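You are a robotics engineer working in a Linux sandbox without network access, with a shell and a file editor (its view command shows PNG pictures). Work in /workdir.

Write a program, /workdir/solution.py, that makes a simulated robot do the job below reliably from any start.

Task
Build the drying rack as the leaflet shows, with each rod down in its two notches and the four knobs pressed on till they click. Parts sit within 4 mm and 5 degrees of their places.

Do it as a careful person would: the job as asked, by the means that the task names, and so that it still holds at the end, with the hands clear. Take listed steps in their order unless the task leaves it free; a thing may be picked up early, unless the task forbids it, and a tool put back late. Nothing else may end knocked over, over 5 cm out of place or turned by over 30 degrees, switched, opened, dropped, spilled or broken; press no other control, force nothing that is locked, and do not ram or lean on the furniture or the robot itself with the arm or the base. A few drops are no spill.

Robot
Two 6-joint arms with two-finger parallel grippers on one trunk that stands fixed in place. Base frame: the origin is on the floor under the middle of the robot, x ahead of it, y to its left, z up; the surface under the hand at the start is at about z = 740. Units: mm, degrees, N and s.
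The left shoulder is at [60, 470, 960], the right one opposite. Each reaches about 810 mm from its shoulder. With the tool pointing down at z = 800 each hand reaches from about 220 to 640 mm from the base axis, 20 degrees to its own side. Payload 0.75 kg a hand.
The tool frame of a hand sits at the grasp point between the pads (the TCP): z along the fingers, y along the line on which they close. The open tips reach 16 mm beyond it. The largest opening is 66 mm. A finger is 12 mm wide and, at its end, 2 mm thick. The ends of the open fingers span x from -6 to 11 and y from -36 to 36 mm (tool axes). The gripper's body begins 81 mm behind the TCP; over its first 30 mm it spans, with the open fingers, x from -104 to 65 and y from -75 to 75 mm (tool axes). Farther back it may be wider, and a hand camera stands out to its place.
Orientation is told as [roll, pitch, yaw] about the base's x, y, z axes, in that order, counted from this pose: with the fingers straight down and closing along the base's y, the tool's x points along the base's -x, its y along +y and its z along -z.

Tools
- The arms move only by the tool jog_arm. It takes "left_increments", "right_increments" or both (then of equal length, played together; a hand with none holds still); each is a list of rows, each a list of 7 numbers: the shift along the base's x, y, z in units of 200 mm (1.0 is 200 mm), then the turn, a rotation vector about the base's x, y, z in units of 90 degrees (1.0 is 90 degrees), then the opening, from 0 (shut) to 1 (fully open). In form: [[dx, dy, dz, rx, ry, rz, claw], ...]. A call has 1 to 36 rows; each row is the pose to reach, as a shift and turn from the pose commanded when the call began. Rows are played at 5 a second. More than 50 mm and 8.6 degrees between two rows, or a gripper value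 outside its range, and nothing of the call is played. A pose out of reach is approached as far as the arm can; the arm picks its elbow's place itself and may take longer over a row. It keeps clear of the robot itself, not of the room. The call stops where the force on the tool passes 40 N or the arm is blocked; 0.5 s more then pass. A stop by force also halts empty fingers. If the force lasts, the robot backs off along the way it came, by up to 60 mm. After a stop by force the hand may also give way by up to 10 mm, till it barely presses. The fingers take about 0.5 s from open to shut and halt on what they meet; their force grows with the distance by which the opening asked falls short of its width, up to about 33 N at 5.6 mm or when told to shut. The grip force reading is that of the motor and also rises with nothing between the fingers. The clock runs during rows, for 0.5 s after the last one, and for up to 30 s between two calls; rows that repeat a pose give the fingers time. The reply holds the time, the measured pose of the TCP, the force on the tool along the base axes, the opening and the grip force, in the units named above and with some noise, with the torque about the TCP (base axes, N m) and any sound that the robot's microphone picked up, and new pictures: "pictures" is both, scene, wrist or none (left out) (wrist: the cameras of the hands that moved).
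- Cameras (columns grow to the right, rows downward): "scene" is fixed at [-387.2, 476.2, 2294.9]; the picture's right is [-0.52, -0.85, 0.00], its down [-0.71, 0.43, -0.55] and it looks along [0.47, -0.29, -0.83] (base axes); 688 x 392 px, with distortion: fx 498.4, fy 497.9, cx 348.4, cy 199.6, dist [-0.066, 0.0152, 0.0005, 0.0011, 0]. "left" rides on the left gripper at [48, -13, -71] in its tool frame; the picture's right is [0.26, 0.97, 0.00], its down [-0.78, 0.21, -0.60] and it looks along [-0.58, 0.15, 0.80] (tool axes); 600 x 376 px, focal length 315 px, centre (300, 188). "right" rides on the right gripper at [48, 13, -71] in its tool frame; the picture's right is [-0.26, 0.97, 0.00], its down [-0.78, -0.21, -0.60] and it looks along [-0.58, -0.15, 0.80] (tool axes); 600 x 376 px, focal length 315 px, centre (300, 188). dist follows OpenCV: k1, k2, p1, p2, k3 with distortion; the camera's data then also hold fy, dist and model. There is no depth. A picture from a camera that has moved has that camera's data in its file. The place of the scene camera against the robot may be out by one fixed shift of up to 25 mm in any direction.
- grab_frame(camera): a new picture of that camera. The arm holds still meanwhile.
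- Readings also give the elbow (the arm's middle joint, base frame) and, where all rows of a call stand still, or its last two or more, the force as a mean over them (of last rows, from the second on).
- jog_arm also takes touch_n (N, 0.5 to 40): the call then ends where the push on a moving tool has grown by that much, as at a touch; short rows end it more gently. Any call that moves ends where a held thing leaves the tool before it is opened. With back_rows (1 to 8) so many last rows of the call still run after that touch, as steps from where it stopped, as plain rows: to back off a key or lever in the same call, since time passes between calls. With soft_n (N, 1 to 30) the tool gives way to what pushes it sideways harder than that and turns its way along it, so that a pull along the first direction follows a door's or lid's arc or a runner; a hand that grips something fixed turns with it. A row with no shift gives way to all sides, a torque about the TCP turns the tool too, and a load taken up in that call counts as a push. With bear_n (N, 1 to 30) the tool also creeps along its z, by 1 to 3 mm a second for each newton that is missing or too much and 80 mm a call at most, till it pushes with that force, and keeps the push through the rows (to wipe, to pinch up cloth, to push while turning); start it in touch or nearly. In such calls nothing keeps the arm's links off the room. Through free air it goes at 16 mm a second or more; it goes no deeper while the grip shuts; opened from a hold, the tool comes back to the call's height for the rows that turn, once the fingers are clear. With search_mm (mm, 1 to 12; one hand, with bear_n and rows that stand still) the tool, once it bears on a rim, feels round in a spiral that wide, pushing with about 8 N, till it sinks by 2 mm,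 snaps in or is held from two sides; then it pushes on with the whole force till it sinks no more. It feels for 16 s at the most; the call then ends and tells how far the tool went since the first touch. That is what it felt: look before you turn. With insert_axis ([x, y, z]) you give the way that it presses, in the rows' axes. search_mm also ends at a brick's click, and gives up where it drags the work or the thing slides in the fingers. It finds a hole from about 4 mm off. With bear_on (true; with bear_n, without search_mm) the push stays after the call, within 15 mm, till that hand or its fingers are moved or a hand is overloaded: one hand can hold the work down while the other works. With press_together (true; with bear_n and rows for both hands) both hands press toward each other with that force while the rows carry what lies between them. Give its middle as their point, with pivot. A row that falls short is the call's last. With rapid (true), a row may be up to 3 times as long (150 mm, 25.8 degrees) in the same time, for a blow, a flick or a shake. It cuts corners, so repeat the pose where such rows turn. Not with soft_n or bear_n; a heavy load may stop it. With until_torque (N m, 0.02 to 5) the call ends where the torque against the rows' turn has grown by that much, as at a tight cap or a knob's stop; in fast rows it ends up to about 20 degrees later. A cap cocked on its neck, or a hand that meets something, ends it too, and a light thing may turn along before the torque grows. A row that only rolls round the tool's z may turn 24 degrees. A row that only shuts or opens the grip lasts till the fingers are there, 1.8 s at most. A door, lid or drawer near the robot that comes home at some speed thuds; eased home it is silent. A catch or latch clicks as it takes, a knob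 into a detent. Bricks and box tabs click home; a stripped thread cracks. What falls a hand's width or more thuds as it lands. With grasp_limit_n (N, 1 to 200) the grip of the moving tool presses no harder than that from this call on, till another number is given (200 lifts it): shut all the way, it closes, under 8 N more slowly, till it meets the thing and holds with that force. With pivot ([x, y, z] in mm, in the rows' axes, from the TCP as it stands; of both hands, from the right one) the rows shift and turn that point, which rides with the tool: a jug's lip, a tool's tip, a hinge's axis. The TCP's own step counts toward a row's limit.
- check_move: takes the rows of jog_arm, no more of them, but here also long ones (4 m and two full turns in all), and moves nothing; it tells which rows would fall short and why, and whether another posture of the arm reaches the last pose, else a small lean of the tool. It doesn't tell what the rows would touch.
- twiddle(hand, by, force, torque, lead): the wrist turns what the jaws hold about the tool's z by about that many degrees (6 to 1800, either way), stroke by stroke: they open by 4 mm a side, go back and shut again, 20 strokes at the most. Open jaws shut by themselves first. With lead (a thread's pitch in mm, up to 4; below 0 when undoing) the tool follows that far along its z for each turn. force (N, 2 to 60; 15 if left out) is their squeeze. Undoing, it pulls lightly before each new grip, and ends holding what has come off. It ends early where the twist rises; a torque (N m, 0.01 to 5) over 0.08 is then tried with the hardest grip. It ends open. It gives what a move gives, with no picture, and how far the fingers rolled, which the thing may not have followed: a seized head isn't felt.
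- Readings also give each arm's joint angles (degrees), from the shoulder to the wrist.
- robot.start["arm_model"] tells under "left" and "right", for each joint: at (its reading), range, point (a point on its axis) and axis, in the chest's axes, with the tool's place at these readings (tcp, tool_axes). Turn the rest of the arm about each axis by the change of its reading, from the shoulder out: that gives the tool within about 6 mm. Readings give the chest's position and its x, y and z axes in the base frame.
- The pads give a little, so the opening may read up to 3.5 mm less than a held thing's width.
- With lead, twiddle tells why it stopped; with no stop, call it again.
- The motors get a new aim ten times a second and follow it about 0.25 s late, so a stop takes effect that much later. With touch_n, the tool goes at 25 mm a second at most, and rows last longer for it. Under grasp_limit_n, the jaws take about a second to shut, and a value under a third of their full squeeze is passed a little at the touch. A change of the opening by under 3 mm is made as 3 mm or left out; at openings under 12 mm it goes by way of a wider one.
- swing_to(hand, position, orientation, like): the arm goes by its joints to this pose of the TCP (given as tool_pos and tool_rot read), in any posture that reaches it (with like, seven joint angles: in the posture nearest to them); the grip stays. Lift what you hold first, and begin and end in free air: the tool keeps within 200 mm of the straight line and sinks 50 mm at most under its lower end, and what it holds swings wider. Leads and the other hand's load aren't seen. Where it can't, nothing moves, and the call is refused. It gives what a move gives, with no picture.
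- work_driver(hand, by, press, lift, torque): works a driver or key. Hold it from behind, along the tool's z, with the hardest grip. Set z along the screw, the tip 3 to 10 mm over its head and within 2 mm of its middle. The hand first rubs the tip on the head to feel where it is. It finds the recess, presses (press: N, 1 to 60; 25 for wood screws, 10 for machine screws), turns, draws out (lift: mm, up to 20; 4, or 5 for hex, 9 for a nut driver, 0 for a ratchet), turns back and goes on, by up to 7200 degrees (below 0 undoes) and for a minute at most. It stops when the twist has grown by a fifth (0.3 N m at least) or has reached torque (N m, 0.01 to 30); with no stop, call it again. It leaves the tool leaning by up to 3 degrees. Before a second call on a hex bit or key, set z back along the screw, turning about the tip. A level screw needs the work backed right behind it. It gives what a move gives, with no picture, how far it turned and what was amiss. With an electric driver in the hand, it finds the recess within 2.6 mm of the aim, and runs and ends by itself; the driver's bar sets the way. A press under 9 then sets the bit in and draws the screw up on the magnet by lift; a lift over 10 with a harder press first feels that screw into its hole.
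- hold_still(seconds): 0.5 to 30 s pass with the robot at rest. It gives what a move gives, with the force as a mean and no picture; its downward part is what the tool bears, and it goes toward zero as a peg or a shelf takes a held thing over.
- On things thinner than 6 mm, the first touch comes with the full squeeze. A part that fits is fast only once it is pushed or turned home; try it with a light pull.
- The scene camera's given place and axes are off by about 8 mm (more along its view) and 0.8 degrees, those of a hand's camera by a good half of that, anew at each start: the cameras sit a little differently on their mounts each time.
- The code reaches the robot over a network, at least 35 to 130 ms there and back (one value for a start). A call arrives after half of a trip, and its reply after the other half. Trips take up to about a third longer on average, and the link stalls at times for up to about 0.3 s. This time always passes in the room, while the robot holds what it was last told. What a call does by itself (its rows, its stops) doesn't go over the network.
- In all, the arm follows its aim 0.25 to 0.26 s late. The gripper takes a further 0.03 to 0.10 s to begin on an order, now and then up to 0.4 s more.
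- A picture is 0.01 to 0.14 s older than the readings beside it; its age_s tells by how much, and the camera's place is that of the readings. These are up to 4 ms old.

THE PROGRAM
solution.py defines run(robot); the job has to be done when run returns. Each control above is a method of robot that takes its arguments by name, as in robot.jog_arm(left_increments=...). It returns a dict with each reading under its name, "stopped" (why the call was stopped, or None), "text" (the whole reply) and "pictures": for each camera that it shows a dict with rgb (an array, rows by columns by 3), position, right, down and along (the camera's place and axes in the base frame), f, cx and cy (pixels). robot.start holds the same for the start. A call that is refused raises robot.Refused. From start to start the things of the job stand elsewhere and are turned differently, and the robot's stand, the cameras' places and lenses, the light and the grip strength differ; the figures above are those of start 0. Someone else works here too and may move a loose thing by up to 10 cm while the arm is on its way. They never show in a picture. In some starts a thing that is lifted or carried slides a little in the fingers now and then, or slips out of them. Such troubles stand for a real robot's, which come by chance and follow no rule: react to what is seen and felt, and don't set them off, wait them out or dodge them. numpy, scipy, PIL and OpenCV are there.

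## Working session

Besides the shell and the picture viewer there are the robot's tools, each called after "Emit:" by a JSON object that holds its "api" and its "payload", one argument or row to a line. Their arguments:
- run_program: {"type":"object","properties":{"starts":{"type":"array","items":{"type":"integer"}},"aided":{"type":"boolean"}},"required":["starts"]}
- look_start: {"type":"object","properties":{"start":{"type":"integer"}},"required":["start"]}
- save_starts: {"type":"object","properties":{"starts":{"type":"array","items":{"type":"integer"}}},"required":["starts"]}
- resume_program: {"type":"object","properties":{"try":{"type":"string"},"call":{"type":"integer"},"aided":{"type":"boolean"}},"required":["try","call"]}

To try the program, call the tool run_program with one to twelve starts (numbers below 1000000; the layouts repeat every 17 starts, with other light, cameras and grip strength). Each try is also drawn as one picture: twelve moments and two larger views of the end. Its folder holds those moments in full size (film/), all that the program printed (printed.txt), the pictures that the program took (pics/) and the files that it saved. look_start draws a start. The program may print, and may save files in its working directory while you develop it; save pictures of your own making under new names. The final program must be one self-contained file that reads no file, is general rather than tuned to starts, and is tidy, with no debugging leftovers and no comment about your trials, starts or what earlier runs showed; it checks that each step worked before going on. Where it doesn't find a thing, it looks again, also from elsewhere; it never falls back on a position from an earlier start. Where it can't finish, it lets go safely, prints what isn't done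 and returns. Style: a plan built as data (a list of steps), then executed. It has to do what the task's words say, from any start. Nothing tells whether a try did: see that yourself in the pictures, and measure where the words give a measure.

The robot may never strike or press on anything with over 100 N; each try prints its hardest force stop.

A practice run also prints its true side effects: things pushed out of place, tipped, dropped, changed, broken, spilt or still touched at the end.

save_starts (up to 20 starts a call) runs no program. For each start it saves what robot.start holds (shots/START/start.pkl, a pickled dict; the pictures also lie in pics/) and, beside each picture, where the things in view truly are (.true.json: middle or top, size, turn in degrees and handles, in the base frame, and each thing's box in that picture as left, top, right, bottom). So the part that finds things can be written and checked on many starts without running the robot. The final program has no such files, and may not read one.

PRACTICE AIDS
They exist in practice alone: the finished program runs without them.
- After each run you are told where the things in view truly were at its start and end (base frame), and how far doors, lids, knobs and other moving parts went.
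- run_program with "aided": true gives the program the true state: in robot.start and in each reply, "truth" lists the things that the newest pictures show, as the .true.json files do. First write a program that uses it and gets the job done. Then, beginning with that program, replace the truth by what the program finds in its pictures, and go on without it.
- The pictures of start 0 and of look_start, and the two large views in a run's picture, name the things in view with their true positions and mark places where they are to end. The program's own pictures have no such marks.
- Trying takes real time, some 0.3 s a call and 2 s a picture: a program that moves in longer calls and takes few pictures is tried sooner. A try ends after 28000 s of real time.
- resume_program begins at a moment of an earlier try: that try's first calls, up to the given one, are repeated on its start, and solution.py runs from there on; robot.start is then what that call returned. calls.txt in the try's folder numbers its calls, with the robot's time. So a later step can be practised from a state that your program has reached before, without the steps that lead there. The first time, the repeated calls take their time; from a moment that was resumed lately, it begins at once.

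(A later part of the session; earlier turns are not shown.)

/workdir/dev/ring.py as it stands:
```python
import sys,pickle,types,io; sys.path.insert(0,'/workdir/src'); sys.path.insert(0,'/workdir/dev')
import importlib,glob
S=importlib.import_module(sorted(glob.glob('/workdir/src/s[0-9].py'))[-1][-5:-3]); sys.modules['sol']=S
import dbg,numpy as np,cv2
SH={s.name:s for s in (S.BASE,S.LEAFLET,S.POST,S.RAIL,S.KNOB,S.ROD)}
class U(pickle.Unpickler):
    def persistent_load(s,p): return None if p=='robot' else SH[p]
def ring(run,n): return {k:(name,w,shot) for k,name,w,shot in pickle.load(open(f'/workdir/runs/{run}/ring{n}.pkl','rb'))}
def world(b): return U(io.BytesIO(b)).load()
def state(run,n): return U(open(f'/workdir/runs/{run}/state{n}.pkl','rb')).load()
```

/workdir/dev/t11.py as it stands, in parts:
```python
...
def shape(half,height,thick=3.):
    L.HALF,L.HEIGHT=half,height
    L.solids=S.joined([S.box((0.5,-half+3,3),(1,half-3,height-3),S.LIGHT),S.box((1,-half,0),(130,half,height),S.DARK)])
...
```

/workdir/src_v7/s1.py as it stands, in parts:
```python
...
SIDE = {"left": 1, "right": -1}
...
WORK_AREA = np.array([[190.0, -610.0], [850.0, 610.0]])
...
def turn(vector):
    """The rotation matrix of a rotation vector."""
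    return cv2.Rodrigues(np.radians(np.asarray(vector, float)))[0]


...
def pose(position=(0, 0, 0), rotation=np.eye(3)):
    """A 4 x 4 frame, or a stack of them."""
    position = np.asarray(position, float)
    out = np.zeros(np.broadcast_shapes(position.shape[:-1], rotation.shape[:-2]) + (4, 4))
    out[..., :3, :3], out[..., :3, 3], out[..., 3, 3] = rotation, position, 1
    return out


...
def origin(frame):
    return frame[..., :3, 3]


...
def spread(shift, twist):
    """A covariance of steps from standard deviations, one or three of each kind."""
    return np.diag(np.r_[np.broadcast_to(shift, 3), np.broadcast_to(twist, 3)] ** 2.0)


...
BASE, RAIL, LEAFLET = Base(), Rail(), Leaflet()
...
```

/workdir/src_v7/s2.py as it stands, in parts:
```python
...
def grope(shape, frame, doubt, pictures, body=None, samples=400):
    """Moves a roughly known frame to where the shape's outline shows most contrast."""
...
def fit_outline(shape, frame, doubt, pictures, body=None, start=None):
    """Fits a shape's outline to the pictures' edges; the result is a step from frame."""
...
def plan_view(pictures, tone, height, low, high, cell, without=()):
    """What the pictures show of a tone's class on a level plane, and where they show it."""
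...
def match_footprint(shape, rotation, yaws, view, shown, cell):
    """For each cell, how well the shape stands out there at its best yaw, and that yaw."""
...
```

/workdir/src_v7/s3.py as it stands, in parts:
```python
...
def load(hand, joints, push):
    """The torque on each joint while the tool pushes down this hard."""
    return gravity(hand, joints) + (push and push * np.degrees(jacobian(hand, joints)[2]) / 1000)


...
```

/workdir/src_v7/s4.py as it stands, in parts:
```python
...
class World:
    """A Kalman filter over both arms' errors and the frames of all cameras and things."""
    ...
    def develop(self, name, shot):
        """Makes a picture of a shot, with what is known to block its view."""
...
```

```bash
cd /workdir && cat src/s1.py
```

```text
"""Builds the drying rack: posts, rails, knobs and rods, in the leaflet's order.

The joints' readings are some degrees off, so one filter estimates both arms' errors and
the poses of all parts from their outlines in the cameras. One hand fits a part while the
other watches it from the side. Lengths are in mm, angles in degrees, forces in N.
"""
import copy
import functools
import itertools
import re
from collections import Counter, namedtuple

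import cv2
import numpy as np
from scipy.sparse.csgraph import dijkstra
from scipy.spatial.distance import cdist
from scipy.spatial.transform import Rotation

HANDS = ("left", "right")
OTHER = {"left": "right", "right": "left"}
SIDE = {"left": 1, "right": -1}
X, Y, Z = np.eye(3)
TABLE = 740.0
BOARD = 8.0
WORK_AREA = np.array([[190.0, -610.0], [850.0, 610.0]])


class Mishap(Exception):
    """Something did not go as planned; the step is looked at afresh."""


# ---------------------------------------------------------------- geometry

def unit(v):
    v = np.asarray(v, float)
    return v / (np.linalg.norm(v, axis=-1, keepdims=True) + 1e-12)


def norm(v):
    return float(np.linalg.norm(v))


def turn(vector):
    """The rotation matrix of a rotation vector."""
    return cv2.Rodrigues(np.radians(np.asarray(vector, float)))[0]


def turns(vectors):
    return Rotation.from_rotvec(np.radians(vectors)).as_matrix()


def turn_of(rotation):
    return np.degrees(Rotation.from_matrix(rotation).as_rotvec())


def angle(a, b):
    return float(np.degrees(np.arctan2(norm(np.cross(a, b)), np.dot(a, b))))


def turn_between(a, b):
    return unit(np.cross(a, b)) * angle(a, b)


def heading(degrees):
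    return np.array([np.cos(np.radians(degrees)), np.sin(np.radians(degrees)), 0.0])


def bearing(v):
    return float(np.degrees(np.arctan2(v[1], v[0])))


def pose(position=(0, 0, 0), rotation=np.eye(3)):
    """A 4 x 4 frame, or a stack of them."""
    position = np.asarray(position, float)
    out = np.zeros(np.broadcast_shapes(position.shape[:-1], rotation.shape[:-2]) + (4, 4))
    out[..., :3, :3], out[..., :3, 3], out[..., 3, 3] = rotation, position, 1
    return out


def turned(vector):
    return pose(rotation=turn(vector))


def origin(frame):
    return frame[..., :3, 3]


def along(axis, position):
    """A frame whose z is this axis and whose y is level."""
    z = unit(axis)
    y = unit(np.cross(z, Z if abs(z[2]) < 0.97 else X))
    return pose(position, np.column_stack([np.cross(y, z), y, z]))


def inverse(frame):
    return pose(-frame[:3, :3].T @ frame[:3, 3], frame[:3, :3].T)


def place(frame, points):
    return np.asarray(points, float) @ frame[:3, :3].T + frame[:3, 3]


def nudge(frame, step):
    """The frame shifted by step[:3] and turned about its own origin by step[3:]."""
    return pose(frame[:3, 3] + step[:3], turn(step[3:6]) @ frame[:3, :3])


def shifted(frame, shift):
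    return pose(origin(frame) + shift, frame[..., :3, :3])


def swung(frame, vector, centre):
    rotation = turn(vector)
    return pose(centre + rotation @ (frame[:3, 3] - centre), rotation @ frame[:3, :3])


def step_to(start, end):
    return np.r_[end[:3, 3] - start[:3, 3], turn_of(end[:3, :3] @ start[:3, :3].T)]


def lever(arm):
    """Carries a small step of a frame over to a point that lies this far from it."""
    out = np.eye(6)
    out[:3, 3:] = np.radians([[0, arm[2], -arm[1]], [-arm[2], 0, arm[0]], [arm[1], -arm[0], 0]])
    return out


def in_axes(frame):
    """Carries a small step from a frame's axes over to those of its parent."""
    out = np.zeros((6, 6))
    out[:3, :3] = out[3:, 3:] = frame[:3, :3]
    return out


def spread(shift, twist):
    """A covariance of steps from standard deviations, one or three of each kind."""
    return np.diag(np.r_[np.broadcast_to(shift, 3), np.broadcast_to(twist, 3)] ** 2.0)


def orthonormal(rotation):
    u, _, v = np.linalg.svd(rotation)
    return u @ v


# ---------------------------------------------------------------- solids

WOOD, TEAL, WHITE, LIGHT, DARK, SHADED, GLARE = range(7)
Solids = namedtuple("Solids", "centre half round tone")


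def joined(pieces):
    return type(pieces[0])(*map(np.concatenate, zip(*pieces)))


def box(low, high, tone, rounded=(0, 0, 0)):
    low, high = np.array([low], float), np.array([high], float)
    return Solids((low + high) / 2, (high - low) / 2, np.array([rounded], bool), np.array([tone]))


def cylinder(radius, z0, z1, tone, x=0.0, y=0.0):
    return box((x - radius, y - radius, z0), (x + radius, y + radius, z1), tone, (1, 1, 0))


def balls(centres, radii):
    return Solids(centres, np.outer(radii, [1, 1, 1]), np.ones((len(radii), 3), bool),
                  np.full(len(radii), DARK))


class Scene:
    """Solids in the base frame, from a list of (owner, solids, frame)."""

    def __init__(self, things):
        self.owners = [owner for owner, _, _ in things]
        counts = [len(solids.tone) for _, solids, _ in things]
        self.owner = np.repeat(np.arange(len(things)), counts)
        self.axes = np.repeat([frame[:3, :3] for _, _, frame in things], counts, axis=0)
        self.centre, self.half, self.round, self.tone = joined(
            [solids._replace(centre=place(frame, solids.centre)) for _, solids, frame in things])
        self.radius = self.half[:, 0] * self.round[:, 0]
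        self.bound = np.hypot(self.radius, np.linalg.norm(self.half * ~self.round, axis=1))

    def hit(self, eye, rays, without=None):
        """The length of each unit ray up to the first solid, and that solid's tone."""
        offset = self.centre - eye
        near = (offset ** 2).sum(1)[:, None] - (offset @ rays.T) ** 2 < self.bound[:, None] ** 2
        near &= np.array([owner is not without for owner in self.owners])[self.owner, None]
        solid, ray = np.nonzero(near)
        start = -np.einsum("mi,mij->mj", offset, self.axes)[solid]
        way = np.einsum("pi,pij->pj", rays[ray], self.axes[solid])
        way[np.abs(way) < 1e-9] = 1e-9
        a, b = (-self.half[solid] - start) / way, (self.half[solid] - start) / way
        enter, leave = np.minimum(a, b).max(1), np.maximum(a, b).min(1)
        start, way = start * self.round[solid], way * self.round[solid]
        square = (way ** 2).sum(1) + 1e-18
        middle = -(start * way).sum(1) / square
        chord = middle ** 2 - ((start ** 2).sum(1) - self.radius[solid] ** 2) / square
        chord = np.where(self.round[solid, 0], np.sqrt(np.maximum(chord, 0)), np.inf)
        enter, leave = np.maximum(enter, middle - chord), np.minimum(leave, middle + chord)
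        depth = np.full(near.shape, np.inf)
        depth[solid, ray] = np.where((enter < leave) & (leave > 0), enter, np.inf)
        length = depth.min(0)
        return length, np.where(np.isfinite(length), self.tone[depth.argmin(0)], -1)

    def distance(self, points, limit):
        """How far each point is from the nearest solid, up to its limit."""
        out = np.array(np.broadcast_to(limit, points.shape[:-1]), float).ravel()
        flat = points.reshape(-1, 3)
        for m in range(len(self.tone)):
            extent = np.abs(self.axes[m]) @ self.half[m]
            near = np.flatnonzero(np.abs(flat[:, 2] - self.centre[m, 2]) < extent[2] + out)
            for k in (1, 0):
                near = near[np.abs(flat[near, k] - self.centre[m, k]) < extent[k] + out[near]]
            if len(near):
                local = np.abs((flat[near] - self.centre[m]) @ self.axes[m])
                off = local - self.half[m]
                if self.round[m, 0]:
                    radial = np.linalg.norm(local[:, self.round[m]], axis=1) - self.radius[m]
                    off = np.column_stack([radial, off[:, ~self.round[m]]])
                gap = np.linalg.norm(np.maximum(off, 0), axis=1) + np.minimum(off.max(1), 0)
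                out[near] = np.minimum(out[near], gap)
        return out.reshape(points.shape[:-1])


# ---------------------------------------------------------------- the parts' shapes

Edges = namedtuple("Edges", "point along outward tone")


def line(a, b, outward, tone, spacing):
    a, b = np.asarray(a, float), np.asarray(b, float)
    n = max(1, int(round(norm(b - a) / spacing)))
    points = a + np.outer((np.arange(n) + 0.5) / n, b - a)
    return Edges(points, np.tile(b - a, (n, 1)), np.tile(outward, (n, 1)), np.full(n, tone))


def ring(radius, spacing):
    n = max(16, int(2 * np.pi * radius / spacing))
    at = np.arange(n) * 2 * np.pi / n
    cos, sin, zero = np.cos(at), np.sin(at), np.zeros(n)
    return np.column_stack([cos, sin, zero]), np.column_stack([-sin, cos, zero])


def hole(centre, radius, spacing):
    """The rim of a hole, which is darker than the face round it."""
    radial, tangent = ring(radius, spacing)
    return Edges(centre + radius * radial, tangent, -radial, np.full(len(radial), LIGHT))


def lathe_outline(profile, tone, centre, eye, spacing):
    """The outline, seen from eye, of a profile of (radius, height) spun about z."""
    seen_from = eye - centre
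    off_axis = max(norm(seen_from[:2]), 1e-6)
    normals = unit(np.diff(profile, axis=0)[:, ::-1] * [1, -1])
    pieces = []
    for (r0, z0), (r1, z1) in zip(profile, profile[1:]):
        if z1 - z0 > 1.5:
            cosine = (r0 + (r1 - r0) / (z1 - z0) * (seen_from[2] - z0)) / off_axis
            for side in (-1, 1) if abs(cosine) < 1 else ():
                out = heading(bearing(seen_from) + side * np.degrees(np.arccos(cosine)))
                pieces.append(line(centre + out * r0 + Z * z0, centre + out * r1 + Z * z1,
                                   out, tone, spacing if z1 - z0 > 25 else spacing / 2))
    for (r, z), below, above in zip(profile[1:], normals, normals[1:]):
        if below[0] * above[1] - below[1] * above[0] > 0:
            radial, tangent = ring(r, spacing / 2.5)
            sight = np.column_stack([radial @ seen_from - r, np.full(len(radial), seen_from[2] - z)])
            rim = (sight @ below > 0) != (sight @ above > 0)
            mean = below + above
            pieces.append(Edges((centre + radial * r + Z * z)[rim], tangent[rim],
                                (radial * mean[0] + Z * mean[1])[rim], np.full(rim.sum(), tone)))
    return pieces


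def prism_outline(profile, half_width, tone, eye, spacing):
    """The outline of an anticlockwise profile of (x, z) drawn out along y."""
    corners = np.insert(np.array(profile, float), 1, 0, axis=1)
    following = np.roll(corners, -1, axis=0)
    normals = unit(np.cross(Y, following - corners))
    facing = (normals * (eye - corners)).sum(1) > 0
    convex = np.cross(normals, np.roll(normals, 1, axis=0))[:, 1] > 0
    pieces = []
    for i, (a, b) in enumerate(zip(corners, following)):
        for side in (-1, 1):
            shift = side * half_width * Y
            if facing[i] != (side * eye[1] > half_width):
                pieces.append(line(a + shift, b + shift, normals[i] + side * Y, tone, spacing))
            elif facing[i] and normals[i, 2] > 0.99 and norm(b - a) > 10:
                pieces.append(line(a + shift, b + shift, side * Y, LIGHT, spacing))
        if convex[i] and facing[i] != facing[i - 1]:
            pieces.append(line(a - half_width * Y, a + half_width * Y,
                               normals[i] + normals[i - 1], tone, spacing / 2))
    return pieces


class Turned:
    """A round part; its z is its axis and its origin its middle."""
    round, axis = True, Z

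    def __init__(self, name, tone, profile, solids, rests, bore=None):
        self.name, self.tone, self.profile, self.bore = name, tone, profile, bore
        self.solids = joined([cylinder(*sizes, tone) for sizes in solids])
        self.radius = max(r for r, _ in profile)
        self.length = profile[-1][1] - profile[0][1]
        self.rests = [turn(Y * tilt) for tilt in rests]

    def outline(self, eye, spacing):
        pieces = lathe_outline(self.profile, self.tone, np.zeros(3), eye, spacing)
        if self.bore and -eye[2] > self.length / 2 + 0.3 * norm(eye):
            pieces.append(hole(-Z * self.length / 2, self.bore, spacing / 2))
        return joined(pieces)


class Rail:
    """Its x runs along it, its z points out of the notches, its origin is its middle."""
    name, tone, round, radius, length, axis = "rail", WOOD, False, 10.0, 208.0, X
    NOTCHES = (-64.0, -32.0, 0.0, 32.0, 64.0)
    HOLES = (-90.0, 90.0)
    NOTCH = ((6.4, 10), (4.4, 8), (4.4, 4), (2.2, 1.1), (-2.2, 1.1), (-4.4, 4), (-4.4, 8), (-6.4, 10))

    def __init__(self):
        notches = [(at + x, z) for at in self.NOTCHES[::-1] for x, z in self.NOTCH]
        self.profile = [(-104, -10), (104, -10), (104, 10)] + notches + [(-104, 10)]
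        walls = [-104] + [at + x for at in self.NOTCHES for x in (-4.8, 4.8)] + [104]
        lands = [box((a, -10, 1), (b, 10, 10), WOOD) for a, b in zip(walls[::2], walls[1::2])]
        self.solids = joined([box((-104, -10, -10), (104, 10, 1), WOOD)] + lands)
        self.rests = [turn(X * roll) for roll in (0, 90, 180, 270)]

    def outline(self, eye, spacing):
        pieces = prism_outline(self.profile, 10.0, WOOD, eye, spacing)
        if abs(eye[2]) > 10 + 0.25 * norm(eye):
            pieces += [hole(X * at + Z * 10 * np.sign(eye[2]), 4.9, spacing / 2) for at in self.HOLES]
        return joined(pieces)


class Base:
    """Its origin lies on the table under its middle, its y runs along its long side."""
    name, tone, round, radius, length, axis = "base", WOOD, False, 108.0, 300.0, None
    TOP, RIM, TRAY = 18.1, 40.0, (85.3, 105.3)
    SOCKETS = {(x, y): np.array([90.0 * x, 130.0 * y, 0.0]) for x in (-1, 1) for y in (-1, 1)}
    SOCKET = [(0, 17.5), (13, 17.5), (13, 39), (12, 40), (0, 40)]

    def __init__(self):
        self.solids = joined([box((-107.5, -149.5, 0), (107.5, 149.5, 17), WOOD),
                              box((-85, -105, 16), (85, 105, 17.8), WHITE)]
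                             + [cylinder(13, 18, 39.5, TEAL, *at[:2]) for at in self.SOCKETS.values()])

    def outline(self, eye, spacing):
        pieces = []
        for a, b, tray, board in ((X, Y, self.TRAY, (108, 150)), (Y, X, self.TRAY[::-1], (150, 108))):
            for side in (-1, 1):
                middle = side * a * tray[0] + Z * self.TOP
                pieces.append(line(middle - b * tray[1], middle + b * tray[1], side * a, WHITE, 2 * spacing))
                if side * eye @ a < board[0]:
                    middle = side * a * (board[0] - 0.3) + Z * (self.TOP - 1.4)
                    half = b * (board[1] - 5)
                    pieces.append(line(middle - half, middle + half, side * a + Z, WOOD, 3 * spacing))
        for at in self.SOCKETS.values():
            pieces += lathe_outline(self.SOCKET, TEAL, at, eye, spacing)
        return joined(pieces)


class Leaflet:
    """Its origin is the middle of its lower edge, its z runs up it, its x out of its back."""
    name, tone, round, radius, length, axis = "leaflet", LIGHT, False, 150.0, 420.0, None
    HALF, HEIGHT, LEAN = 213.0, 304.0, 30.0
    solids = joined([box((0.5, 3 - HALF, 3), (1, HALF - 3, HEIGHT - 3), LIGHT),
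                     box((1, -HALF, 0), (130, HALF, HEIGHT), DARK)])
    surroundings = box((-25, -HALF - 25, -25), (250, HALF + 25, HEIGHT), DARK)

    def outline(self, eye, spacing):
        corners = [Y * y * self.HALF + Z * z * self.HEIGHT for y, z in ((-1, 0), (1, 0), (1, 1), (-1, 1))]
        return joined([line(corners[i - 1], corners[i], out, LIGHT, 3 * spacing)
                       for i, out in enumerate((-Y, -Z, Y, Z))])


class Fingers:
    """The two fingers at some opening, in the tool's frame."""
    name, tone, round, radius, length, axis = "fingers", DARK, False, 10.0, 60.0, None
    solids = box((0, 0, -200), (1, 1, -199), DARK)
    # Corners as (x, y beyond the pad, z).
    FRONT, OUTER, BACK = (8.4, 0, 15.8), (8.4, 2, 15.8), (-1.45, 0, 15.8)
    ROOT_BACK, ROOT_OUTER = (-17.75, 4.5, -30), (16.7, 19.8, -25)
    HULLS = ([FRONT, OUTER, BACK, (20, 26, -39), (20, 5, -39), (-28, 7, -56), (-28, 34, -56)],
             [(20, 26, -39), (20, 5, -39), (25, 5, -44), (25, 28, -44), (22, 7, -58),
              (22, 36, -58), (-28, 7, -56), (-28, 34, -56)])

    def __init__(self, gap):
        self.gap = gap

    def at(self, corners, side):
        return (np.array(corners, float) + Y * self.gap / 2) * [1, side, 1]

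    def hulls(self):
        return [self.at(hull, side) for hull in self.HULLS for side in (-1, 1)]

    def outline(self, eye, spacing):
        pieces = []
        for side in (-1, 1):
            front, outer, back, root, root_outer = self.at(
                [self.FRONT, self.OUTER, self.BACK, self.ROOT_BACK, self.ROOT_OUTER], side)
            pieces.append(line(outer, root_outer, np.array([0.3, side, 0.6]), DARK, spacing))
            if side * eye[1] < self.gap / 2 - 6:
                pieces.append(line(back, root, -side * Y, DARK, spacing))
                pieces.append(line(front - X, back + X, -side * Y, DARK, spacing / 2))
        return joined(pieces)


BASE, RAIL, LEAFLET = Base(), Rail(), Leaflet()
POST = Turned("post", WOOD,
              [(0, -95), (7, -95), (8, -94), (8, 65), (4.45, 65), (4.45, 92), (2.5, 95), (0, 95)],
              [(8, -95, 65), (4.4, 65, 93.5)], rests=(90,))
ROD = Turned("rod", LIGHT,
             [(0, -142), (3.2, -142), (4, -141.2), (4, -119), (5, -119), (6, -118), (6, 118),
              (5, 119), (4, 119), (4, 141.2), (3.2, 142), (0, 142)],
             [(6, -118.5, 118.5), (4, -141.5, 141.5)], rests=(90,))
KNOB = Turned("knob", TEAL, [(0, -10.4), (10.9, -10.4), (10.9, 6.5), (8.5, 10.4), (0, 10.4)],
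              [(10.9, -10.4, 6.5), (8.5, 6.5, 10.4)], rests=(0, 90, 135, 180), bore=4.5)
PLATFORM = box((-260, -620, 780), (175, 620, 835), DARK)
```

```bash
cd /workdir && cat dev/dbg.py && cat runs/025_start500/pics/010_scene.json && cat > dev/fb.py <<'E'
from ring import *
import json,time
from PIL import Image
def shot(path):
    d=json.load(open(path+'.json')); d['rgb']=np.asarray(Image.open(path+'.png').convert('RGB')); return d
if __name__=='__main__':
  for k,waist in (('005',0),('010',35),('016',-35)):
    w=S.World()
    for h,a in w.arms.items(): a.joints=S.REST+[S.SIDE[h]*waist,0,0,0,0,0]
    pic=w.develop('scene',shot(f'/workdir/runs/025_start500/pics/{k}_scene'))
    view,shown=S.plan_view([pic],S.WOOD,S.TABLE+S.BASE.TOP,*S.WORK_AREA,5.0)
    score,yaws=S.match_footprint(S.BASE,np.eye(3),np.arange(-60,61,4),view,shown,5.0)
    best=np.unravel_index(score.argmax(),score.shape)
    frame=S.pose([*(S.WORK_AREA[0]+5.0*np.array(best)),S.TABLE],S.turn(S.Z*yaws[best]))
    doubt=S.spread((10,10,5),(0.5,0.5,3))
    fit=S.fit_outline(S.BASE,S.grope(S.BASE,frame,doubt,[pic],w.base),doubt,[pic],w.base)
    print(k,score.max().round(2),S.origin(frame),yaws[best],S.origin(fit.frame).round(),fit.support,fit.count)
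    cv2.imwrite(f'/workdir/pics/fb{k}.png',cv2.resize(np.vstack([(view*127+128)*shown,score*255]).clip(0,255).astype(np.uint8),None,fx=3,fy=3))
E
python3 dev/fb.py
```

```text
import sys; sys.path.insert(0,'/workdir/src')
import numpy as np, cv2, pickle, time
np.set_printoptions(suppress=True,precision=2,linewidth=200)
def overlay(S,world,pic,text='',sc=1,extra=()):
    im=pic.rgb[:,:,::-1].copy(); im[pic.free==0]=im[pic.free==0]*.6+np.array([50,0,0])
    if sc!=1: im=cv2.resize(im,None,fx=sc,fy=sc,interpolation=cv2.INTER_CUBIC)
    for b,sh,f in [(b,b.shape,world.frame(b)) for b in world.known()]+[(None,s,f) for s,f in extra]:
        s=pic.sight(sh,f,b)
        for u,v in (pic.pixels(S.place(f,s.point))+.5)*sc-.5: cv2.circle(im,(int(round(u*4)),int(round(v*4))),3,(255,0,255) if sh.tone!=1 else (0,0,255),-1,cv2.LINE_AA,2)
    cv2.putText(im,text,(4,14),0,.45,(0,255,255),1,cv2.LINE_AA)
    return im
def mont(ims,cols,out,sc=1):
    h=max(i.shape[0] for i in ims); w=max(i.shape[1] for i in ims)
    ims=[cv2.copyMakeBorder(i,0,h-i.shape[0],0,w-i.shape[1],0) for i in ims]
    while len(ims)%cols: ims.append(ims[0]*0)
    m=np.vstack([np.hstack(ims[k:k+cols]) for k in range(0,len(ims),cols)])
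    if sc!=1: m=cv2.resize(m,None,fx=sc,fy=sc,interpolation=cv2.INTER_AREA if sc<1 else cv2.INTER_CUBIC)
    cv2.imwrite(out,m)
def feed(S,w,r):
    for h in S.HANDS:
        q=np.array(r[h+'_joint angles'])[S.READ_JOINTS]*np.array([-S.SIDE[h],1,1,-S.SIDE[h],1,-S.SIDE[h]])
        T=S.pose(r[h+'_tool_pos'],S.Rotation.from_euler('xyz',r[h+'_tool_rot'],degrees=True).as_matrix()@S.TOOL_DOWN)
        Jm=S.jacobian(h,q); q=q+np.linalg.solve(Jm.T@Jm+np.eye(6)*.5,Jm.T@S.step_to(S.tool_at(h,q),T))
        w.read(w.arms[h],q,r[h+'_finger_gap'])
{"position": [-45.7, 1188.7, 1988.0], "right": [-0.9317, -0.3632, 0.0], "down": [-0.2526, 0.648, -0.7185], "along": [0.261, -0.6694, -0.6956], "f": 498.4, "cx": 348.4, "cy": 199.6, "fy": 497.9, "dist": [-0.066, 0.0152, 0.0005, 0.0011, 0], "model": "radial", "age_s": 0.07}005 0.39 [275. 455. 740.] 0 [260. 430. 738.] 0.25 128
010 0.41 [275. 455. 740.] 0 [272. 458. 741.] 0.18556701030927836 97
016 0.39 [275. 455. 740.] 0 [261. 429. 737.] 0.2558139534883721 129
```

```bash
cd /workdir && python3 -c "
import cv2,numpy as np
a=[cv2.imread(f'pics/fb{k}.png') for k in ('005','010')]
s=cv2.resize(cv2.imread('runs/025_start500/pics/010_scene.png'),None,fx=2.12,fy=2.12,interpolation=cv2.INTER_CUBIC)
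top=np.hstack(a); s=cv2.copyMakeBorder(s,0,0,0,top.shape[1]-s.shape[1],0)
cv2.imwrite('pics/ov.png',np.vstack([top,s]))" && echo ok
```

```text
ok
```

View /workdir/pics/ov.png

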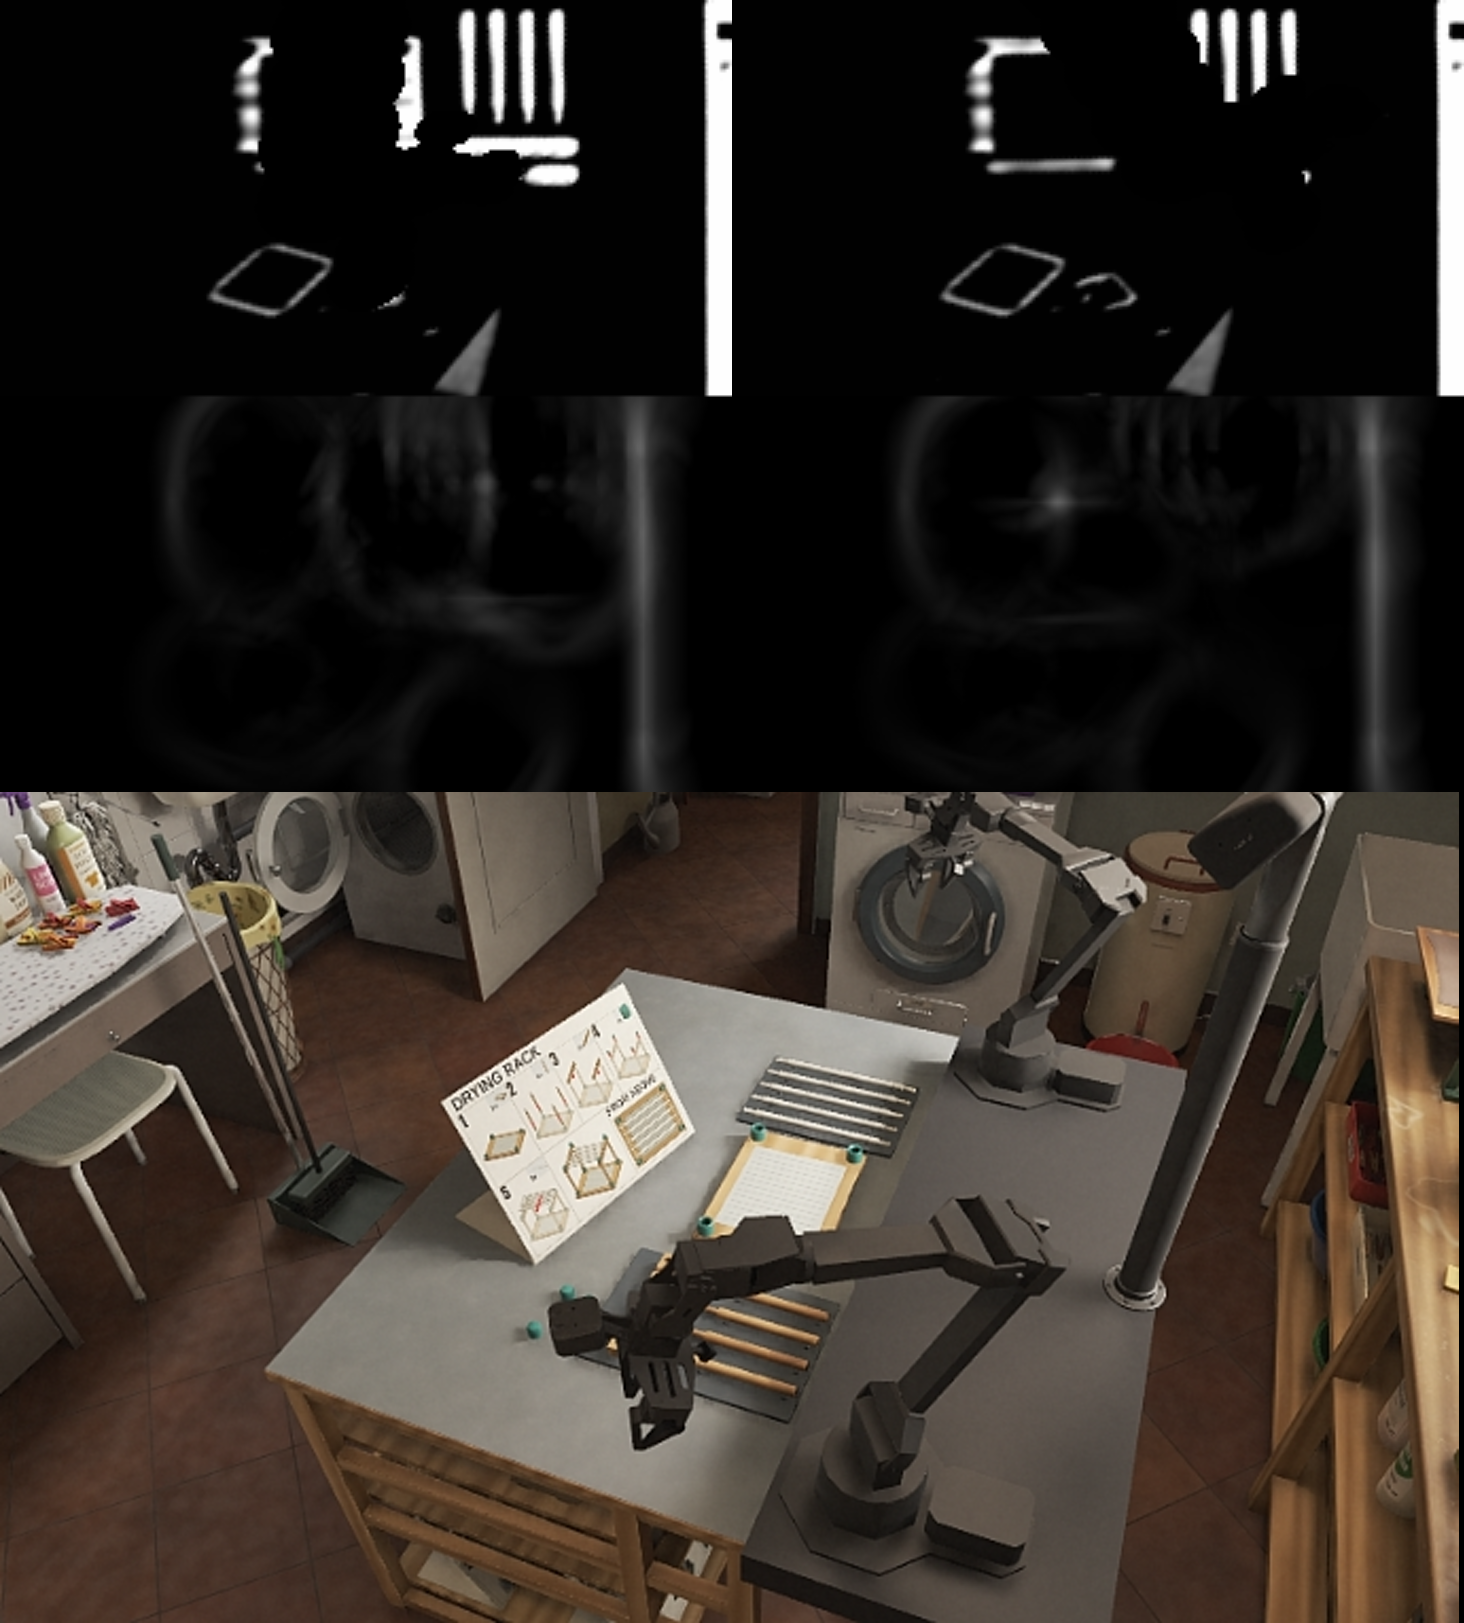

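```bash
cd /workdir && cat src/s9.py && sed -n 1,178p src/s6.py
```

```text
from s8 import *


# ---------------------------------------------------------------- the plan

Step = namedtuple("Step", "action shape spot hand", defaults=(None, None, None))
CORNERS = ((1, -1), (-1, -1), (1, 1), (-1, 1))
HAND_AT = {1: "left", -1: "right"}
TRIES_PER_STEP = 8
MOST_LEAN, MOST_MISFIT = 1.9, 3.5

PLAN = ([Step("get bearings"), Step("find the parts")]
        + [Step("fit", POST, corner, HAND_AT[corner[1]]) for corner in CORNERS]
        + [Step("fit", RAIL, side, HAND_AT[side]) for side in (-1, 1)]
        + [Step("fit", KNOB, corner, HAND_AT[corner[1]]) for corner in CORNERS]
        + [Step("fit", ROD, notch, "right") for notch in RAIL.NOTCHES[::-1]]
        + [Step("inspect the rack")])


def describe(step):
    return f"fit the {step.shape.name} at {step.spot}" if step.shape else step.action


class Builder:
    """Carries out the steps of the plan and checks each."""

    def __init__(self, robot):
        self.world = World()
        self.planner = Planner(self.world)
        self.driver = Driver(robot, self.world, self.planner)
        self.scout = Scout(self.world, self.planner, self.driver)
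        self.handler = Handler(self.world, self.planner, self.driver, self.scout)
        self.finished, self.fitted = set(), {}
        self.unsettled, self.clicks_before = False, 0

    def left_to_do(self):
        return [step for step in PLAN if step not in self.finished]

    def carry_out(self, step):
        if self.unsettled:
            self.recover()
        self.unsettled = True
        if step.action == "fit":
            self.fit(step)
        else:
            {"get bearings": self.scout.get_bearings, "find the parts": self.scout.survey,
             "inspect the rack": self.inspect}[step.action]()
        self.finished.add(step)
        self.unsettled = False

    def recover(self):
        """Gets both arms clear after a mishap, and finds out how things stand."""
        if self.world.base.frame is None:
            return
        self.world.sway(0.7)
        for hand in filter(self.world.held, HANDS):
            if not self.handler.holds(hand):
                self.world.forget(self.world.held(hand))
        for hand in sorted(HANDS, key=lambda hand: self.world.held(hand) is not None):
            self.handler.get_clear(hand)
        self.scout.rest_both()
        self.scout.check_base()
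        for hand in filter(self.world.held, HANDS):
            if self.handler.unseen > 1:
                self.handler.set_down(self.world.held(hand))
            else:
                self.handler.check_grip(hand)
        self.scout.look_for_lost()

    def seat(self, step):
        """The frame of a part in its place, and the points where it goes in."""
        base = self.world.base.frame

        def fitted(shape, spot):
            return self.world.frame(self.fitted[shape, spot])

        if step.shape is POST:
            socket = BASE.SOCKETS[step.spot]
            return base @ pose(socket + Z * (BASE.TOP + POST.length / 2)), place(base, [socket + Z * BASE.RIM])
        if step.shape is KNOB:
            tips = place(fitted(POST, step.spot), [Z * POST.length / 2])
            return pose(tips[0] + Z * 0.4, base[:3, :3]), tips
        if step.shape is RAIL:
            tips = np.array([place(fitted(POST, (end, step.spot)), Z * POST.length / 2) for end in (-1, 1)])
            return pose(tips.mean(0) - Z * 20, turn(Z * bearing(tips[1] - tips[0]))), tips
        rails = [fitted(RAIL, side) for side in (-1, 1)]
        notches = np.array([place(rail, (step.spot * np.sign(rail[:3, 0] @ base[:3, 0]), 0, 4.8)) for rail in rails])
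        return along(notches[1] - notches[0], notches.mean(0)), notches + 5 * Z

    def offsets(self, step, part):
        """The ways from their places to a part's ends and middle."""
        frame = self.world.frame(part)
        return points_along(part.shape, frame) - points_along(
            part.shape, aligned(part.shape, frame, self.seat(step)[0]))

    def misfit(self, step, part):
        return np.linalg.norm(self.offsets(step, part), axis=1).max()

    def line_up(self, step, part):
        """Brings a held part just over its seat, watched by the other hand; gives the tool's goal."""
        world, driver, depth = self.world, self.driver, FITTINGS[step.shape].depth

        def aim(height):
            seat, mouths = self.seat(step)
            tool = aligned(step.shape, world.frame(part), seat) @ inverse(part.frame)
            return shifted(tool, Z * (depth + height)), place(inverse(tool), mouths - Z * depth)

        targets = [mouth + Z * height for mouth in self.seat(step)[1] for height in (2, HOVER + 2, HOVER + 14)]
        self.handler.watch(part, targets, 2, depth + HOVER)
        driver.slide(step.hand, aim(9)[0], 4.0)
        driver.slide(step.hand, aim(4)[0], 2.0)
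        for _ in range(3):
            if self.scout.look(OTHER[step.hand])[1].get(part, 1.0) < 0.45:
                raise Mishap(f"the {step.shape.name} has shifted in the fingers")
            goal, points = aim(3)
            miss = place(goal, points) - place(driver.tool(step.hand), points)
            if np.linalg.norm(miss[:, :2], axis=1).max() < 0.9:
                break
            driver.settle(step.hand, goal, points, 0.7, 2.0)
        return aim(-depth)[0]

    def ease_in(self, step, rod):
        """Slides a rod whose shoulder has landed on a rail off it; gives the height left."""
        world, driver = self.world, self.driver
        for tries_left in (3, 2, 1, 0):
            world.loosen(rod, world.play(rod) / 10)
            self.scout.look(OTHER[step.hand])
            first, middle, last = self.offsets(step, rod)[:, 2]
            if max(first, last) < FITTINGS[ROD].slack or not tries_left:
                return max(first, last)
            aside = shifted(driver.tool(step.hand), 2.0 * world.frame(rod)[:3, 2] * np.sign(first - last))
            driver.slide(step.hand, shifted(aside, 0.5 * Z), 0.8)
            self.handler.lower(step.hand, shifted(aside, -Z * middle), FITTINGS[ROD])
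            world.sway(0.4)

    def let_down(self, step, part):
        """Lowers a held part into its seat; where it catches, it is lifted and lined up again."""
        world, driver, fitting = self.world, self.driver, FITTINGS[step.shape]
        for _ in range(3):
            self.handler.check_grip(step.hand)
            left = self.handler.lower(step.hand, self.line_up(step, part), fitting)
            world.loosen(world.base, world.play(world.base) / 25)
            world.sway(0.4, (-1, 1) if step.shape is ROD else [SIDE[step.hand]])
            if step.shape is ROD:
                left = self.ease_in(step, part)
            if left < fitting.slack or driver.clicks > self.clicks_before:
                return
            driver.slide(step.hand, shifted(driver.tool(step.hand), Z * (fitting.depth + HOVER - left)), 4.0)
        raise Mishap(f"the {step.shape.name} does not go in")

    def measure(self, step, part, doubt):
        """Measures a part afresh, starting from its seat; tells whether it shows there."""
        world, seat = self.world, self.seat(step)[0]
        world.put(part, inverse(world.base.frame) @ seat, doubt, world.base)
        supports = []
        for hand in (OTHER[step.hand], step.hand):
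            self.scout.rest(OTHER[hand])
            supports += [matches.get(part, 0) for _, matches in self.scout.views(
                hand, points_along(step.shape, seat), (170, 230, 300), (20, 35, 50), 3)]
            if max(supports, default=0) > 0.6:
                return True
        return False

    def check_seat(self, step, part):
        """Looks whether a part that has left the hand is in its seat, from more sides if in doubt."""
        world, limit = self.world, FITTINGS[step.shape].slack + 0.5
        world.put(part, inverse(world.base.frame) @ self.seat(step)[0], spread(1.0, 1.0), world.base)
        watched, own = (self.scout.look(hand)[1].get(part, 0) for hand in (OTHER[step.hand], step.hand))
        plain = watched > 0.6 and max(watched, own) > 0.75 and self.misfit(step, part) < limit - 0.8
        if plain or self.driver.clicks > self.clicks_before:
            return
        if not self.measure(step, part, spread(2.0, 2.0)):
            self.handler.lose(part, "is not in its seat")
        if self.misfit(step, part) > limit:
            world.attach(part, None)
            part.astray = True
            raise Mishap(f"the {step.shape.name} does not sit right")

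    def lean(self, corner):
        """How far the knob at a corner stands to the side of its socket."""
        socket = place(self.world.base.frame, BASE.SOCKETS[corner])
        return (origin(self.world.frame(self.fitted[KNOB, corner])) - socket) * [1, 1, 0]

    def true_up(self):
        """Stands up the posts that have been pushed to lean; tells whether there were any."""
        for count in range(4):
            corner = max(CORNERS, key=lambda corner: norm(self.lean(corner)))
            if norm(self.lean(corner)) < MOST_LEAN:
                return count > 0
            if self.handler.in_hand():
                self.handler.set_down(self.handler.in_hand())
            self.scout.rest(HAND_AT[-corner[1]])
            self.handler.straighten(HAND_AT[corner[1]], self.fitted[KNOB, corner], self.lean(corner))
        return True

    def put_in(self, step):
        """Fetches a part, leaves it in its seat and checks that it sits there."""
        handler, hand, fitting = self.handler, step.hand, FITTINGS[step.shape]
        self.scout.check_base()
        if step.shape is ROD and self.true_up():
            self.scout.rest_both()
        part = handler.fetch(step.shape, hand, alike(step.shape, self.seat(step)[0]))
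        self.scout.check_base()
        handler.carry(part, alike(step.shape, self.seat(step)[0]), fitting.depth + HOVER)
        self.clicks_before = self.driver.clicks
        try:
            self.let_down(step, part)
        except Mishap:
            if handler.holds(hand) and self.misfit(step, part) > fitting.slack:
                raise
        handler.let_go(hand, step.shape)
        self.check_seat(step, part)
        if step.shape is POST:
            upright = inverse(self.world.base.frame) @ self.seat(step)[0]
            self.world.assume(part, pose(origin(upright), part.frame[:3, :3]), spread((30, 30, 0.1), 30))
        self.fitted[step.shape, step.spot] = part

    def fit(self, step):
        if (step.shape, step.spot) not in self.fitted:
            self.put_in(step)
        if step.shape is KNOB and self.driver.clicks == self.clicks_before:
            self.handler.press(step.hand, self.fitted[KNOB, step.spot], self.seat(step)[0])
            if self.driver.clicks == self.clicks_before:
                raise Mishap("the knob has not clicked")
        self.scout.rest_both(OTHER[step.hand])

    def look_over(self):
        """Measures the whole rack with both hands; gives how well each part matched at best."""
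        world, supports = self.world, Counter()
        world.sway(0.5)
        for part in self.fitted.values():
            world.loosen(part, world.play(part) / 40)
        for hand in HANDS:
            self.scout.rest(OTHER[hand])
            targets = place(world.base.frame, [(x, y * SIDE[hand], 200) for x in (-90, 0, 90) for y in (0, 130)])
            for _, matches in self.scout.views(hand, targets, (230, 300), (20, 35, 50), 3, 40.0):
                supports |= Counter(matches)
        return supports

    def inspect(self):
        """Checks every part; leaning posts are stood up, and a rod out of its notches is laid in again."""
        world, supports = self.world, self.look_over()
        if self.true_up():
            supports = self.look_over()
        for step in (step for step in PLAN if step.shape):
            part = self.fitted[step.shape, step.spot]
            if supports[part] > 0.6 and self.misfit(step, part) < MOST_MISFIT - 0.5:
                continue
            if not self.measure(step, part, world.play(part) / 4) or self.misfit(step, part) > MOST_MISFIT:
                if step.shape is ROD:
                    self.finished.remove(step)
                    world.forget(self.fitted.pop((ROD, step.spot)))
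                raise Mishap(f"the {step.shape.name} at {step.spot} is out of its place")
        self.scout.rest_both()

    def give_up(self):
        """Lays down what a hand still holds, and gets the hands clear."""
        for _ in range(3):
            try:
                self.recover()
                if self.handler.in_hand():
                    self.handler.set_down(self.handler.in_hand())
                    self.scout.rest_both()
                return
            except Mishap as mishap:
                print("While letting go:", mishap)


def run(robot):
    builder, tries = Builder(robot), Counter()
    while builder.left_to_do() and tries[builder.left_to_do()[0]] < TRIES_PER_STEP:
        step = builder.left_to_do()[0]
        tries[step] += 1
        try:
            builder.carry_out(step)
        except (Mishap, np.linalg.LinAlgError) as mishap:
            print(f"Trying again to {describe(step)}: {mishap}")
    if builder.left_to_do():
        builder.give_up()
        print("Not done:", "; ".join(map(describe, builder.left_to_do())))
    else:
        print("The rack is built.")
from s5 import *


# ---------------------------------------------------------------- driving the robot

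# A joint comes to rest off its aim: by its give under load, and by a dead band of friction.
GIVE = np.array([0.16, 0.16, 0.14, 0.6, 0.3, 0.6])
BAND, BAND_PER_LOAD = np.array([0.11, 0.15, 0.12, 0.15, 0.2, 0.15]), np.array([0, 0.09, 0.09, 0, 0, 0])
SCATTER = 0.13
TOUCH = 12.0
JOINT_SETS = np.array(list(itertools.product((0.0, 1.0), repeat=6)))


class Driver:
    """Moves the arms to true poses, making up for their errors, and takes the pictures."""

    def __init__(self, robot, world, planner):
        self.robot, self.world, self.planner = robot, world, planner
        self.aim = dict.fromkeys(HANDS)
        self.claw = dict.fromkeys(HANDS, 1.0)
        self.push = dict.fromkeys(HANDS, 0.0)
        self.force = dict.fromkeys(HANDS, 0.0)
        self.clicks = 0
        self.take_in(robot.start)

    def call(self, control, **arguments):
        try:
            reply = getattr(self.robot, control)(**arguments)
        except self.robot.Refused as refusal:
            raise Mishap(f"{control} was refused: {refusal}") from None
        self.clicks += bool(re.search(r"heard.*(snap|click)", reply.get("text", "")))
        if "time_s" in reply:
            self.take_in(reply)
        return reply

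    def take_in(self, reply):
        """Reads the joints, and refines them by the tool's pose, which is told more finely."""
        for hand, arm in self.world.arms.items():
            joints = np.array(reply[f"{hand}_joint angles"])[READ_JOINTS] * self.signs(hand)
            rotation = Rotation.from_euler("xyz", reply[f"{hand}_tool_rot"], degrees=True).as_matrix()
            miss = step_to(tool_at(hand, joints), pose(reply[f"{hand}_tool_pos"], rotation @ TOOL_DOWN))
            rates = jacobian(hand, joints)
            joints += np.linalg.solve(rates.T @ rates + 0.5 * np.eye(6), rates.T @ miss)
            self.world.read(arm, joints, reply[f"{hand}_finger_gap"], self.push[hand])
            self.force[hand] = norm(reply[f"{hand}_contact_force"])

    @staticmethod
    def signs(hand):
        return np.array([-SIDE[hand], 1, 1, -SIDE[hand], 1, -SIDE[hand]])

    def tool(self, hand):
        return self.world.frame(self.world.arms[hand])

    def look(self, name):
        """Takes a picture and learns from it; gives it and how well each body matched."""
        picture = self.world.develop(name, self.call("grab_frame", camera=name)["pictures"][name])
        matches = self.world.see(name, picture)
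        if name in HANDS and self.world.arms[name].gap > FULL_GAP - 3:
            self.planner.lenses[name] = picture
        return picture, matches

    def check(self, hand, reply):
        if reply["stopped"]:
            self.aim[hand], self.push[hand] = None, 0.0
            self.take_in(reply)
            raise Mishap(f"the {hand} arm was stopped: {reply['stopped']}")

    def swing(self, hand, joints):
        """Sends the arm to these readings; after that its aim is known."""
        aim = joints - GIVE * gravity(hand, joints)
        tool = tool_at(hand, aim)
        angles = Rotation.from_matrix(tool[:3, :3] @ TOOL_DOWN).as_euler("xyz", degrees=True)
        reply = self.call("swing_to", hand=hand, position=origin(tool).tolist(), orientation=angles.tolist(),
                          like=np.insert(aim * self.signs(hand), 2, 0).tolist())
        self.aim[hand] = aim
        self.check(hand, reply)

    def present_aim(self, hand):
        return self.world.arms[hand].joints if self.aim[hand] is None else self.aim[hand]

    def play(self, hand, aims):
        """Sends these aims of the joints as rows, with more between them where needed."""
        rows = [self.present_aim(hand)]
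        for aim in aims:
            step = step_to(tool_at(hand, rows[-1]), tool_at(hand, aim))
            count = int(max(norm(step[:3]) / 44, norm(step[3:]) / 7.8)) + 1
            rows += list(np.linspace(rows[-1], aim, count + 1)[1:])
        for first in range(0, len(rows) - 1, 36):
            batch = np.array(rows[first:first + 37])
            start, *tools = tool_at(hand, batch)
            steps = [step_to(start, tool) / [200, 200, 200, 90, 90, 90] for tool in tools]
            reply = self.call("jog_arm", pictures="none",
                              **{f"{hand}_increments": [[*step.tolist(), self.claw[hand]] for step in steps]})
            self.check(hand, reply)
            if np.abs(self.world.arms[hand].joints - batch[-1]).max() > 4 + self.push[hand] / 3:
                self.aim[hand] = None
                return
        if self.aim[hand] is not None:
            self.aim[hand] = rows[-1]

    def follow(self, hand, path, push=0.0):
        """Takes the joints through these true postures, pushing down this hard at the end."""
        arm = self.world.arms[hand]
        pushes = np.linspace(self.push[hand], push, len(path) + 1)[1:]
        readings = np.array([arm.joints] + [arm.reading_for(*state) for state in zip(path, pushes)])
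        idle = (np.ptp(readings, axis=0) < [0.025, 0.025, 0.03, 0.06, 0.06, 0.12]) & (push == self.push[hand] == 0)
        slack = self.present_aim(hand) - arm.joints + GIVE * arm.load
        aims = []
        for before, joints, force in zip(readings, readings[1:], pushes):
            torque = load(hand, joints, force)
            band = BAND + BAND_PER_LOAD * np.abs(torque)
            moving = (np.abs(joints - before) > 0.004) & ~idle
            slack = np.where(moving, np.sign(joints - before) * band, np.clip(slack, -band - 0.3, band + 0.3))
            aims.append(joints - GIVE * torque + slack)
        self.push[hand] = push
        self.play(hand, aims + aims[-1:] * 2)

    def travel(self, hand, goal, margin=16.0):
        """Goes to a true posture by a free route; tells whether there was one."""
        arm = self.world.arms[hand]
        for _ in range(4):
            if self.aim[hand] is None and abs(arm.joints[4]) > 5:
                self.swing(hand, arm.joints)
            route = self.planner.route(hand, goal, margin)
            if route is None:
                return False
            path, last = [], arm.posture()
            for posture in route:
                tools = tool_at(hand, np.linspace(last, posture, 9))
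                steps = np.array([step_to(a, b) for a, b in zip(tools, tools[1:])])
                count = max(np.linalg.norm(steps[:, :3], axis=1).sum() / 36, np.abs(posture - last).max() / 9,
                            np.linalg.norm(steps[:, 3:], axis=1).sum() / 7)
                path += list(np.linspace(last, posture, int(count) + 2)[1:])
                last = posture
            self.follow(hand, path)
            if self.aim[hand] is not None:
                return True
        raise Mishap(f"the {hand} arm does not get where it is sent")

    def slide(self, hand, goal, pace=10.0, push=0.0):
        """Takes the tool straight to this frame, by this many mm a row."""
        arm = self.world.arms[hand]
        start = tool_at(hand, arm.posture())
        step = step_to(self.tool(hand), goal)
        count = int(max(norm(step[:3]) / pace, norm(step[3:]) / 3, abs(push - self.push[hand]) / 3)) + 1
        path = [arm.posture()]
        for share in np.arange(1, count + 1) / count:
            path.append(nearest_posture(hand, nudge(start, share * step), path[-1]))
        if np.abs(np.diff(path, axis=0)).max() > 25:
            raise Mishap(f"the {hand} wrist would have to flip over")
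        self.follow(hand, path[1:], push)

    def settle(self, hand, goal, points, across, upright):
        """Corrects the tool till these points of it are this near to where the goal frame has them.

        Each joint that moves comes to rest a little off, so it moves as few as will do. A touch ends it."""
        arm = self.world.arms[hand]
        for _ in range(6):
            tool = self.tool(hand)
            miss, step = place(goal, points) - place(tool, points), step_to(tool, goal)
            if (np.linalg.norm(miss[:, :2], axis=1).max() < across and np.abs(miss[:, 2]).max() < upright
                    and norm(step[3:]) < 1.5):
                return
            weights = np.vstack([np.diag([1, 1, across / upright]) @ lever(tool[:3, :3] @ point)[:3]
                                 for point in points] + [np.eye(6)[3:] * across])
            rates = weights @ jacobian(hand, arm.posture()) * JOINT_SETS[1:, None]
            moves = np.linalg.pinv(rates) @ weights @ step
            left = np.einsum("nij,nj->ni", rates, moves) - weights @ step
            best = ((left ** 2).sum(1) + SCATTER ** 2 * (rates ** 2).sum((1, 2))).argmin()
            self.follow(hand, [arm.posture() + np.clip(moves[best], -3, 3)])
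            if self.force[hand] > TOUCH:
                return

    def set_gap(self, hand, gap):
        """Opens the fingers to this gap, or shuts them hard with 0."""
        if abs(gap / FULL_GAP - self.claw[hand]) > 0.01:
            self.claw[hand] = float(gap / FULL_GAP)
            self.play(hand, [self.present_aim(hand)] * 3)
```

Emit:
{"api": "save_starts", "payload": {
  "starts": [500,517,534,551,568,585,520,521,522,523,524,525,526,527,528,529,530,531,532,533]
}}

```text
shots/500: start.pkl, pics/000_scene.true.json, pics/000_right.true.json, pics/000_left.true.json
shots/517: start.pkl, pics/000_scene.true.json, pics/000_right.true.json, pics/000_left.true.json
shots/534: start.pkl, pics/000_scene.true.json, pics/000_right.true.json, pics/000_left.true.json
shots/551: start.pkl, pics/000_scene.true.json, pics/000_right.true.json, pics/000_left.true.json
shots/568: start.pkl, pics/000_scene.true.json, pics/000_right.true.json, pics/000_left.true.json
shots/585: start.pkl, pics/000_scene.true.json, pics/000_right.true.json, pics/000_left.true.json
shots/520: start.pkl, pics/000_scene.true.json, pics/000_right.true.json, pics/000_left.true.json
shots/521: start.pkl, pics/000_scene.true.json, pics/000_right.true.json, pics/000_left.true.json
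shots/522: start.pkl, pics/000_scene.true.json, pics/000_right.true.json, pics/000_left.true.json
shots/523: start.pkl, pics/000_scene.true.json, pics/000_right.true.json, pics/000_left.true.json
shots/524: start.pkl, pics/000_scene.true.json, pics/000_right.true.json, pics/000_left.true.json
shots/525: start.pkl, pics/000_scene.true.json, pics/000_right.true.json, pics/000_left.true.json
shots/526: start.pkl, pics/000_scene.true.json, pics/000_right.true.json, pics/000_left.true.json
shots/527: start.pkl, pics/000_scene.true.json, pics/000_right.true.json, pics/000_left.true.json
shots/528: start.pkl, pics/000_scene.true.json, pics/000_right.true.json, pics/000_left.true.json
shots/529: start.pkl, pics/000_scene.true.json, pics/000_right.true.json, pics/000_left.true.json
shots/530: start.pkl, pics/000_scene.true.json, pics/000_right.true.json, pics/000_left.true.json
shots/531: start.pkl, pics/000_scene.true.json, pics/000_right.true.json, pics/000_left.true.json
shots/532: start.pkl, pics/000_scene.true.json, pics/000_right.true.json, pics/000_left.true.json
shots/533: start.pkl, pics/000_scene.true.json, pics/000_right.true.json, pics/000_left.true.json
```

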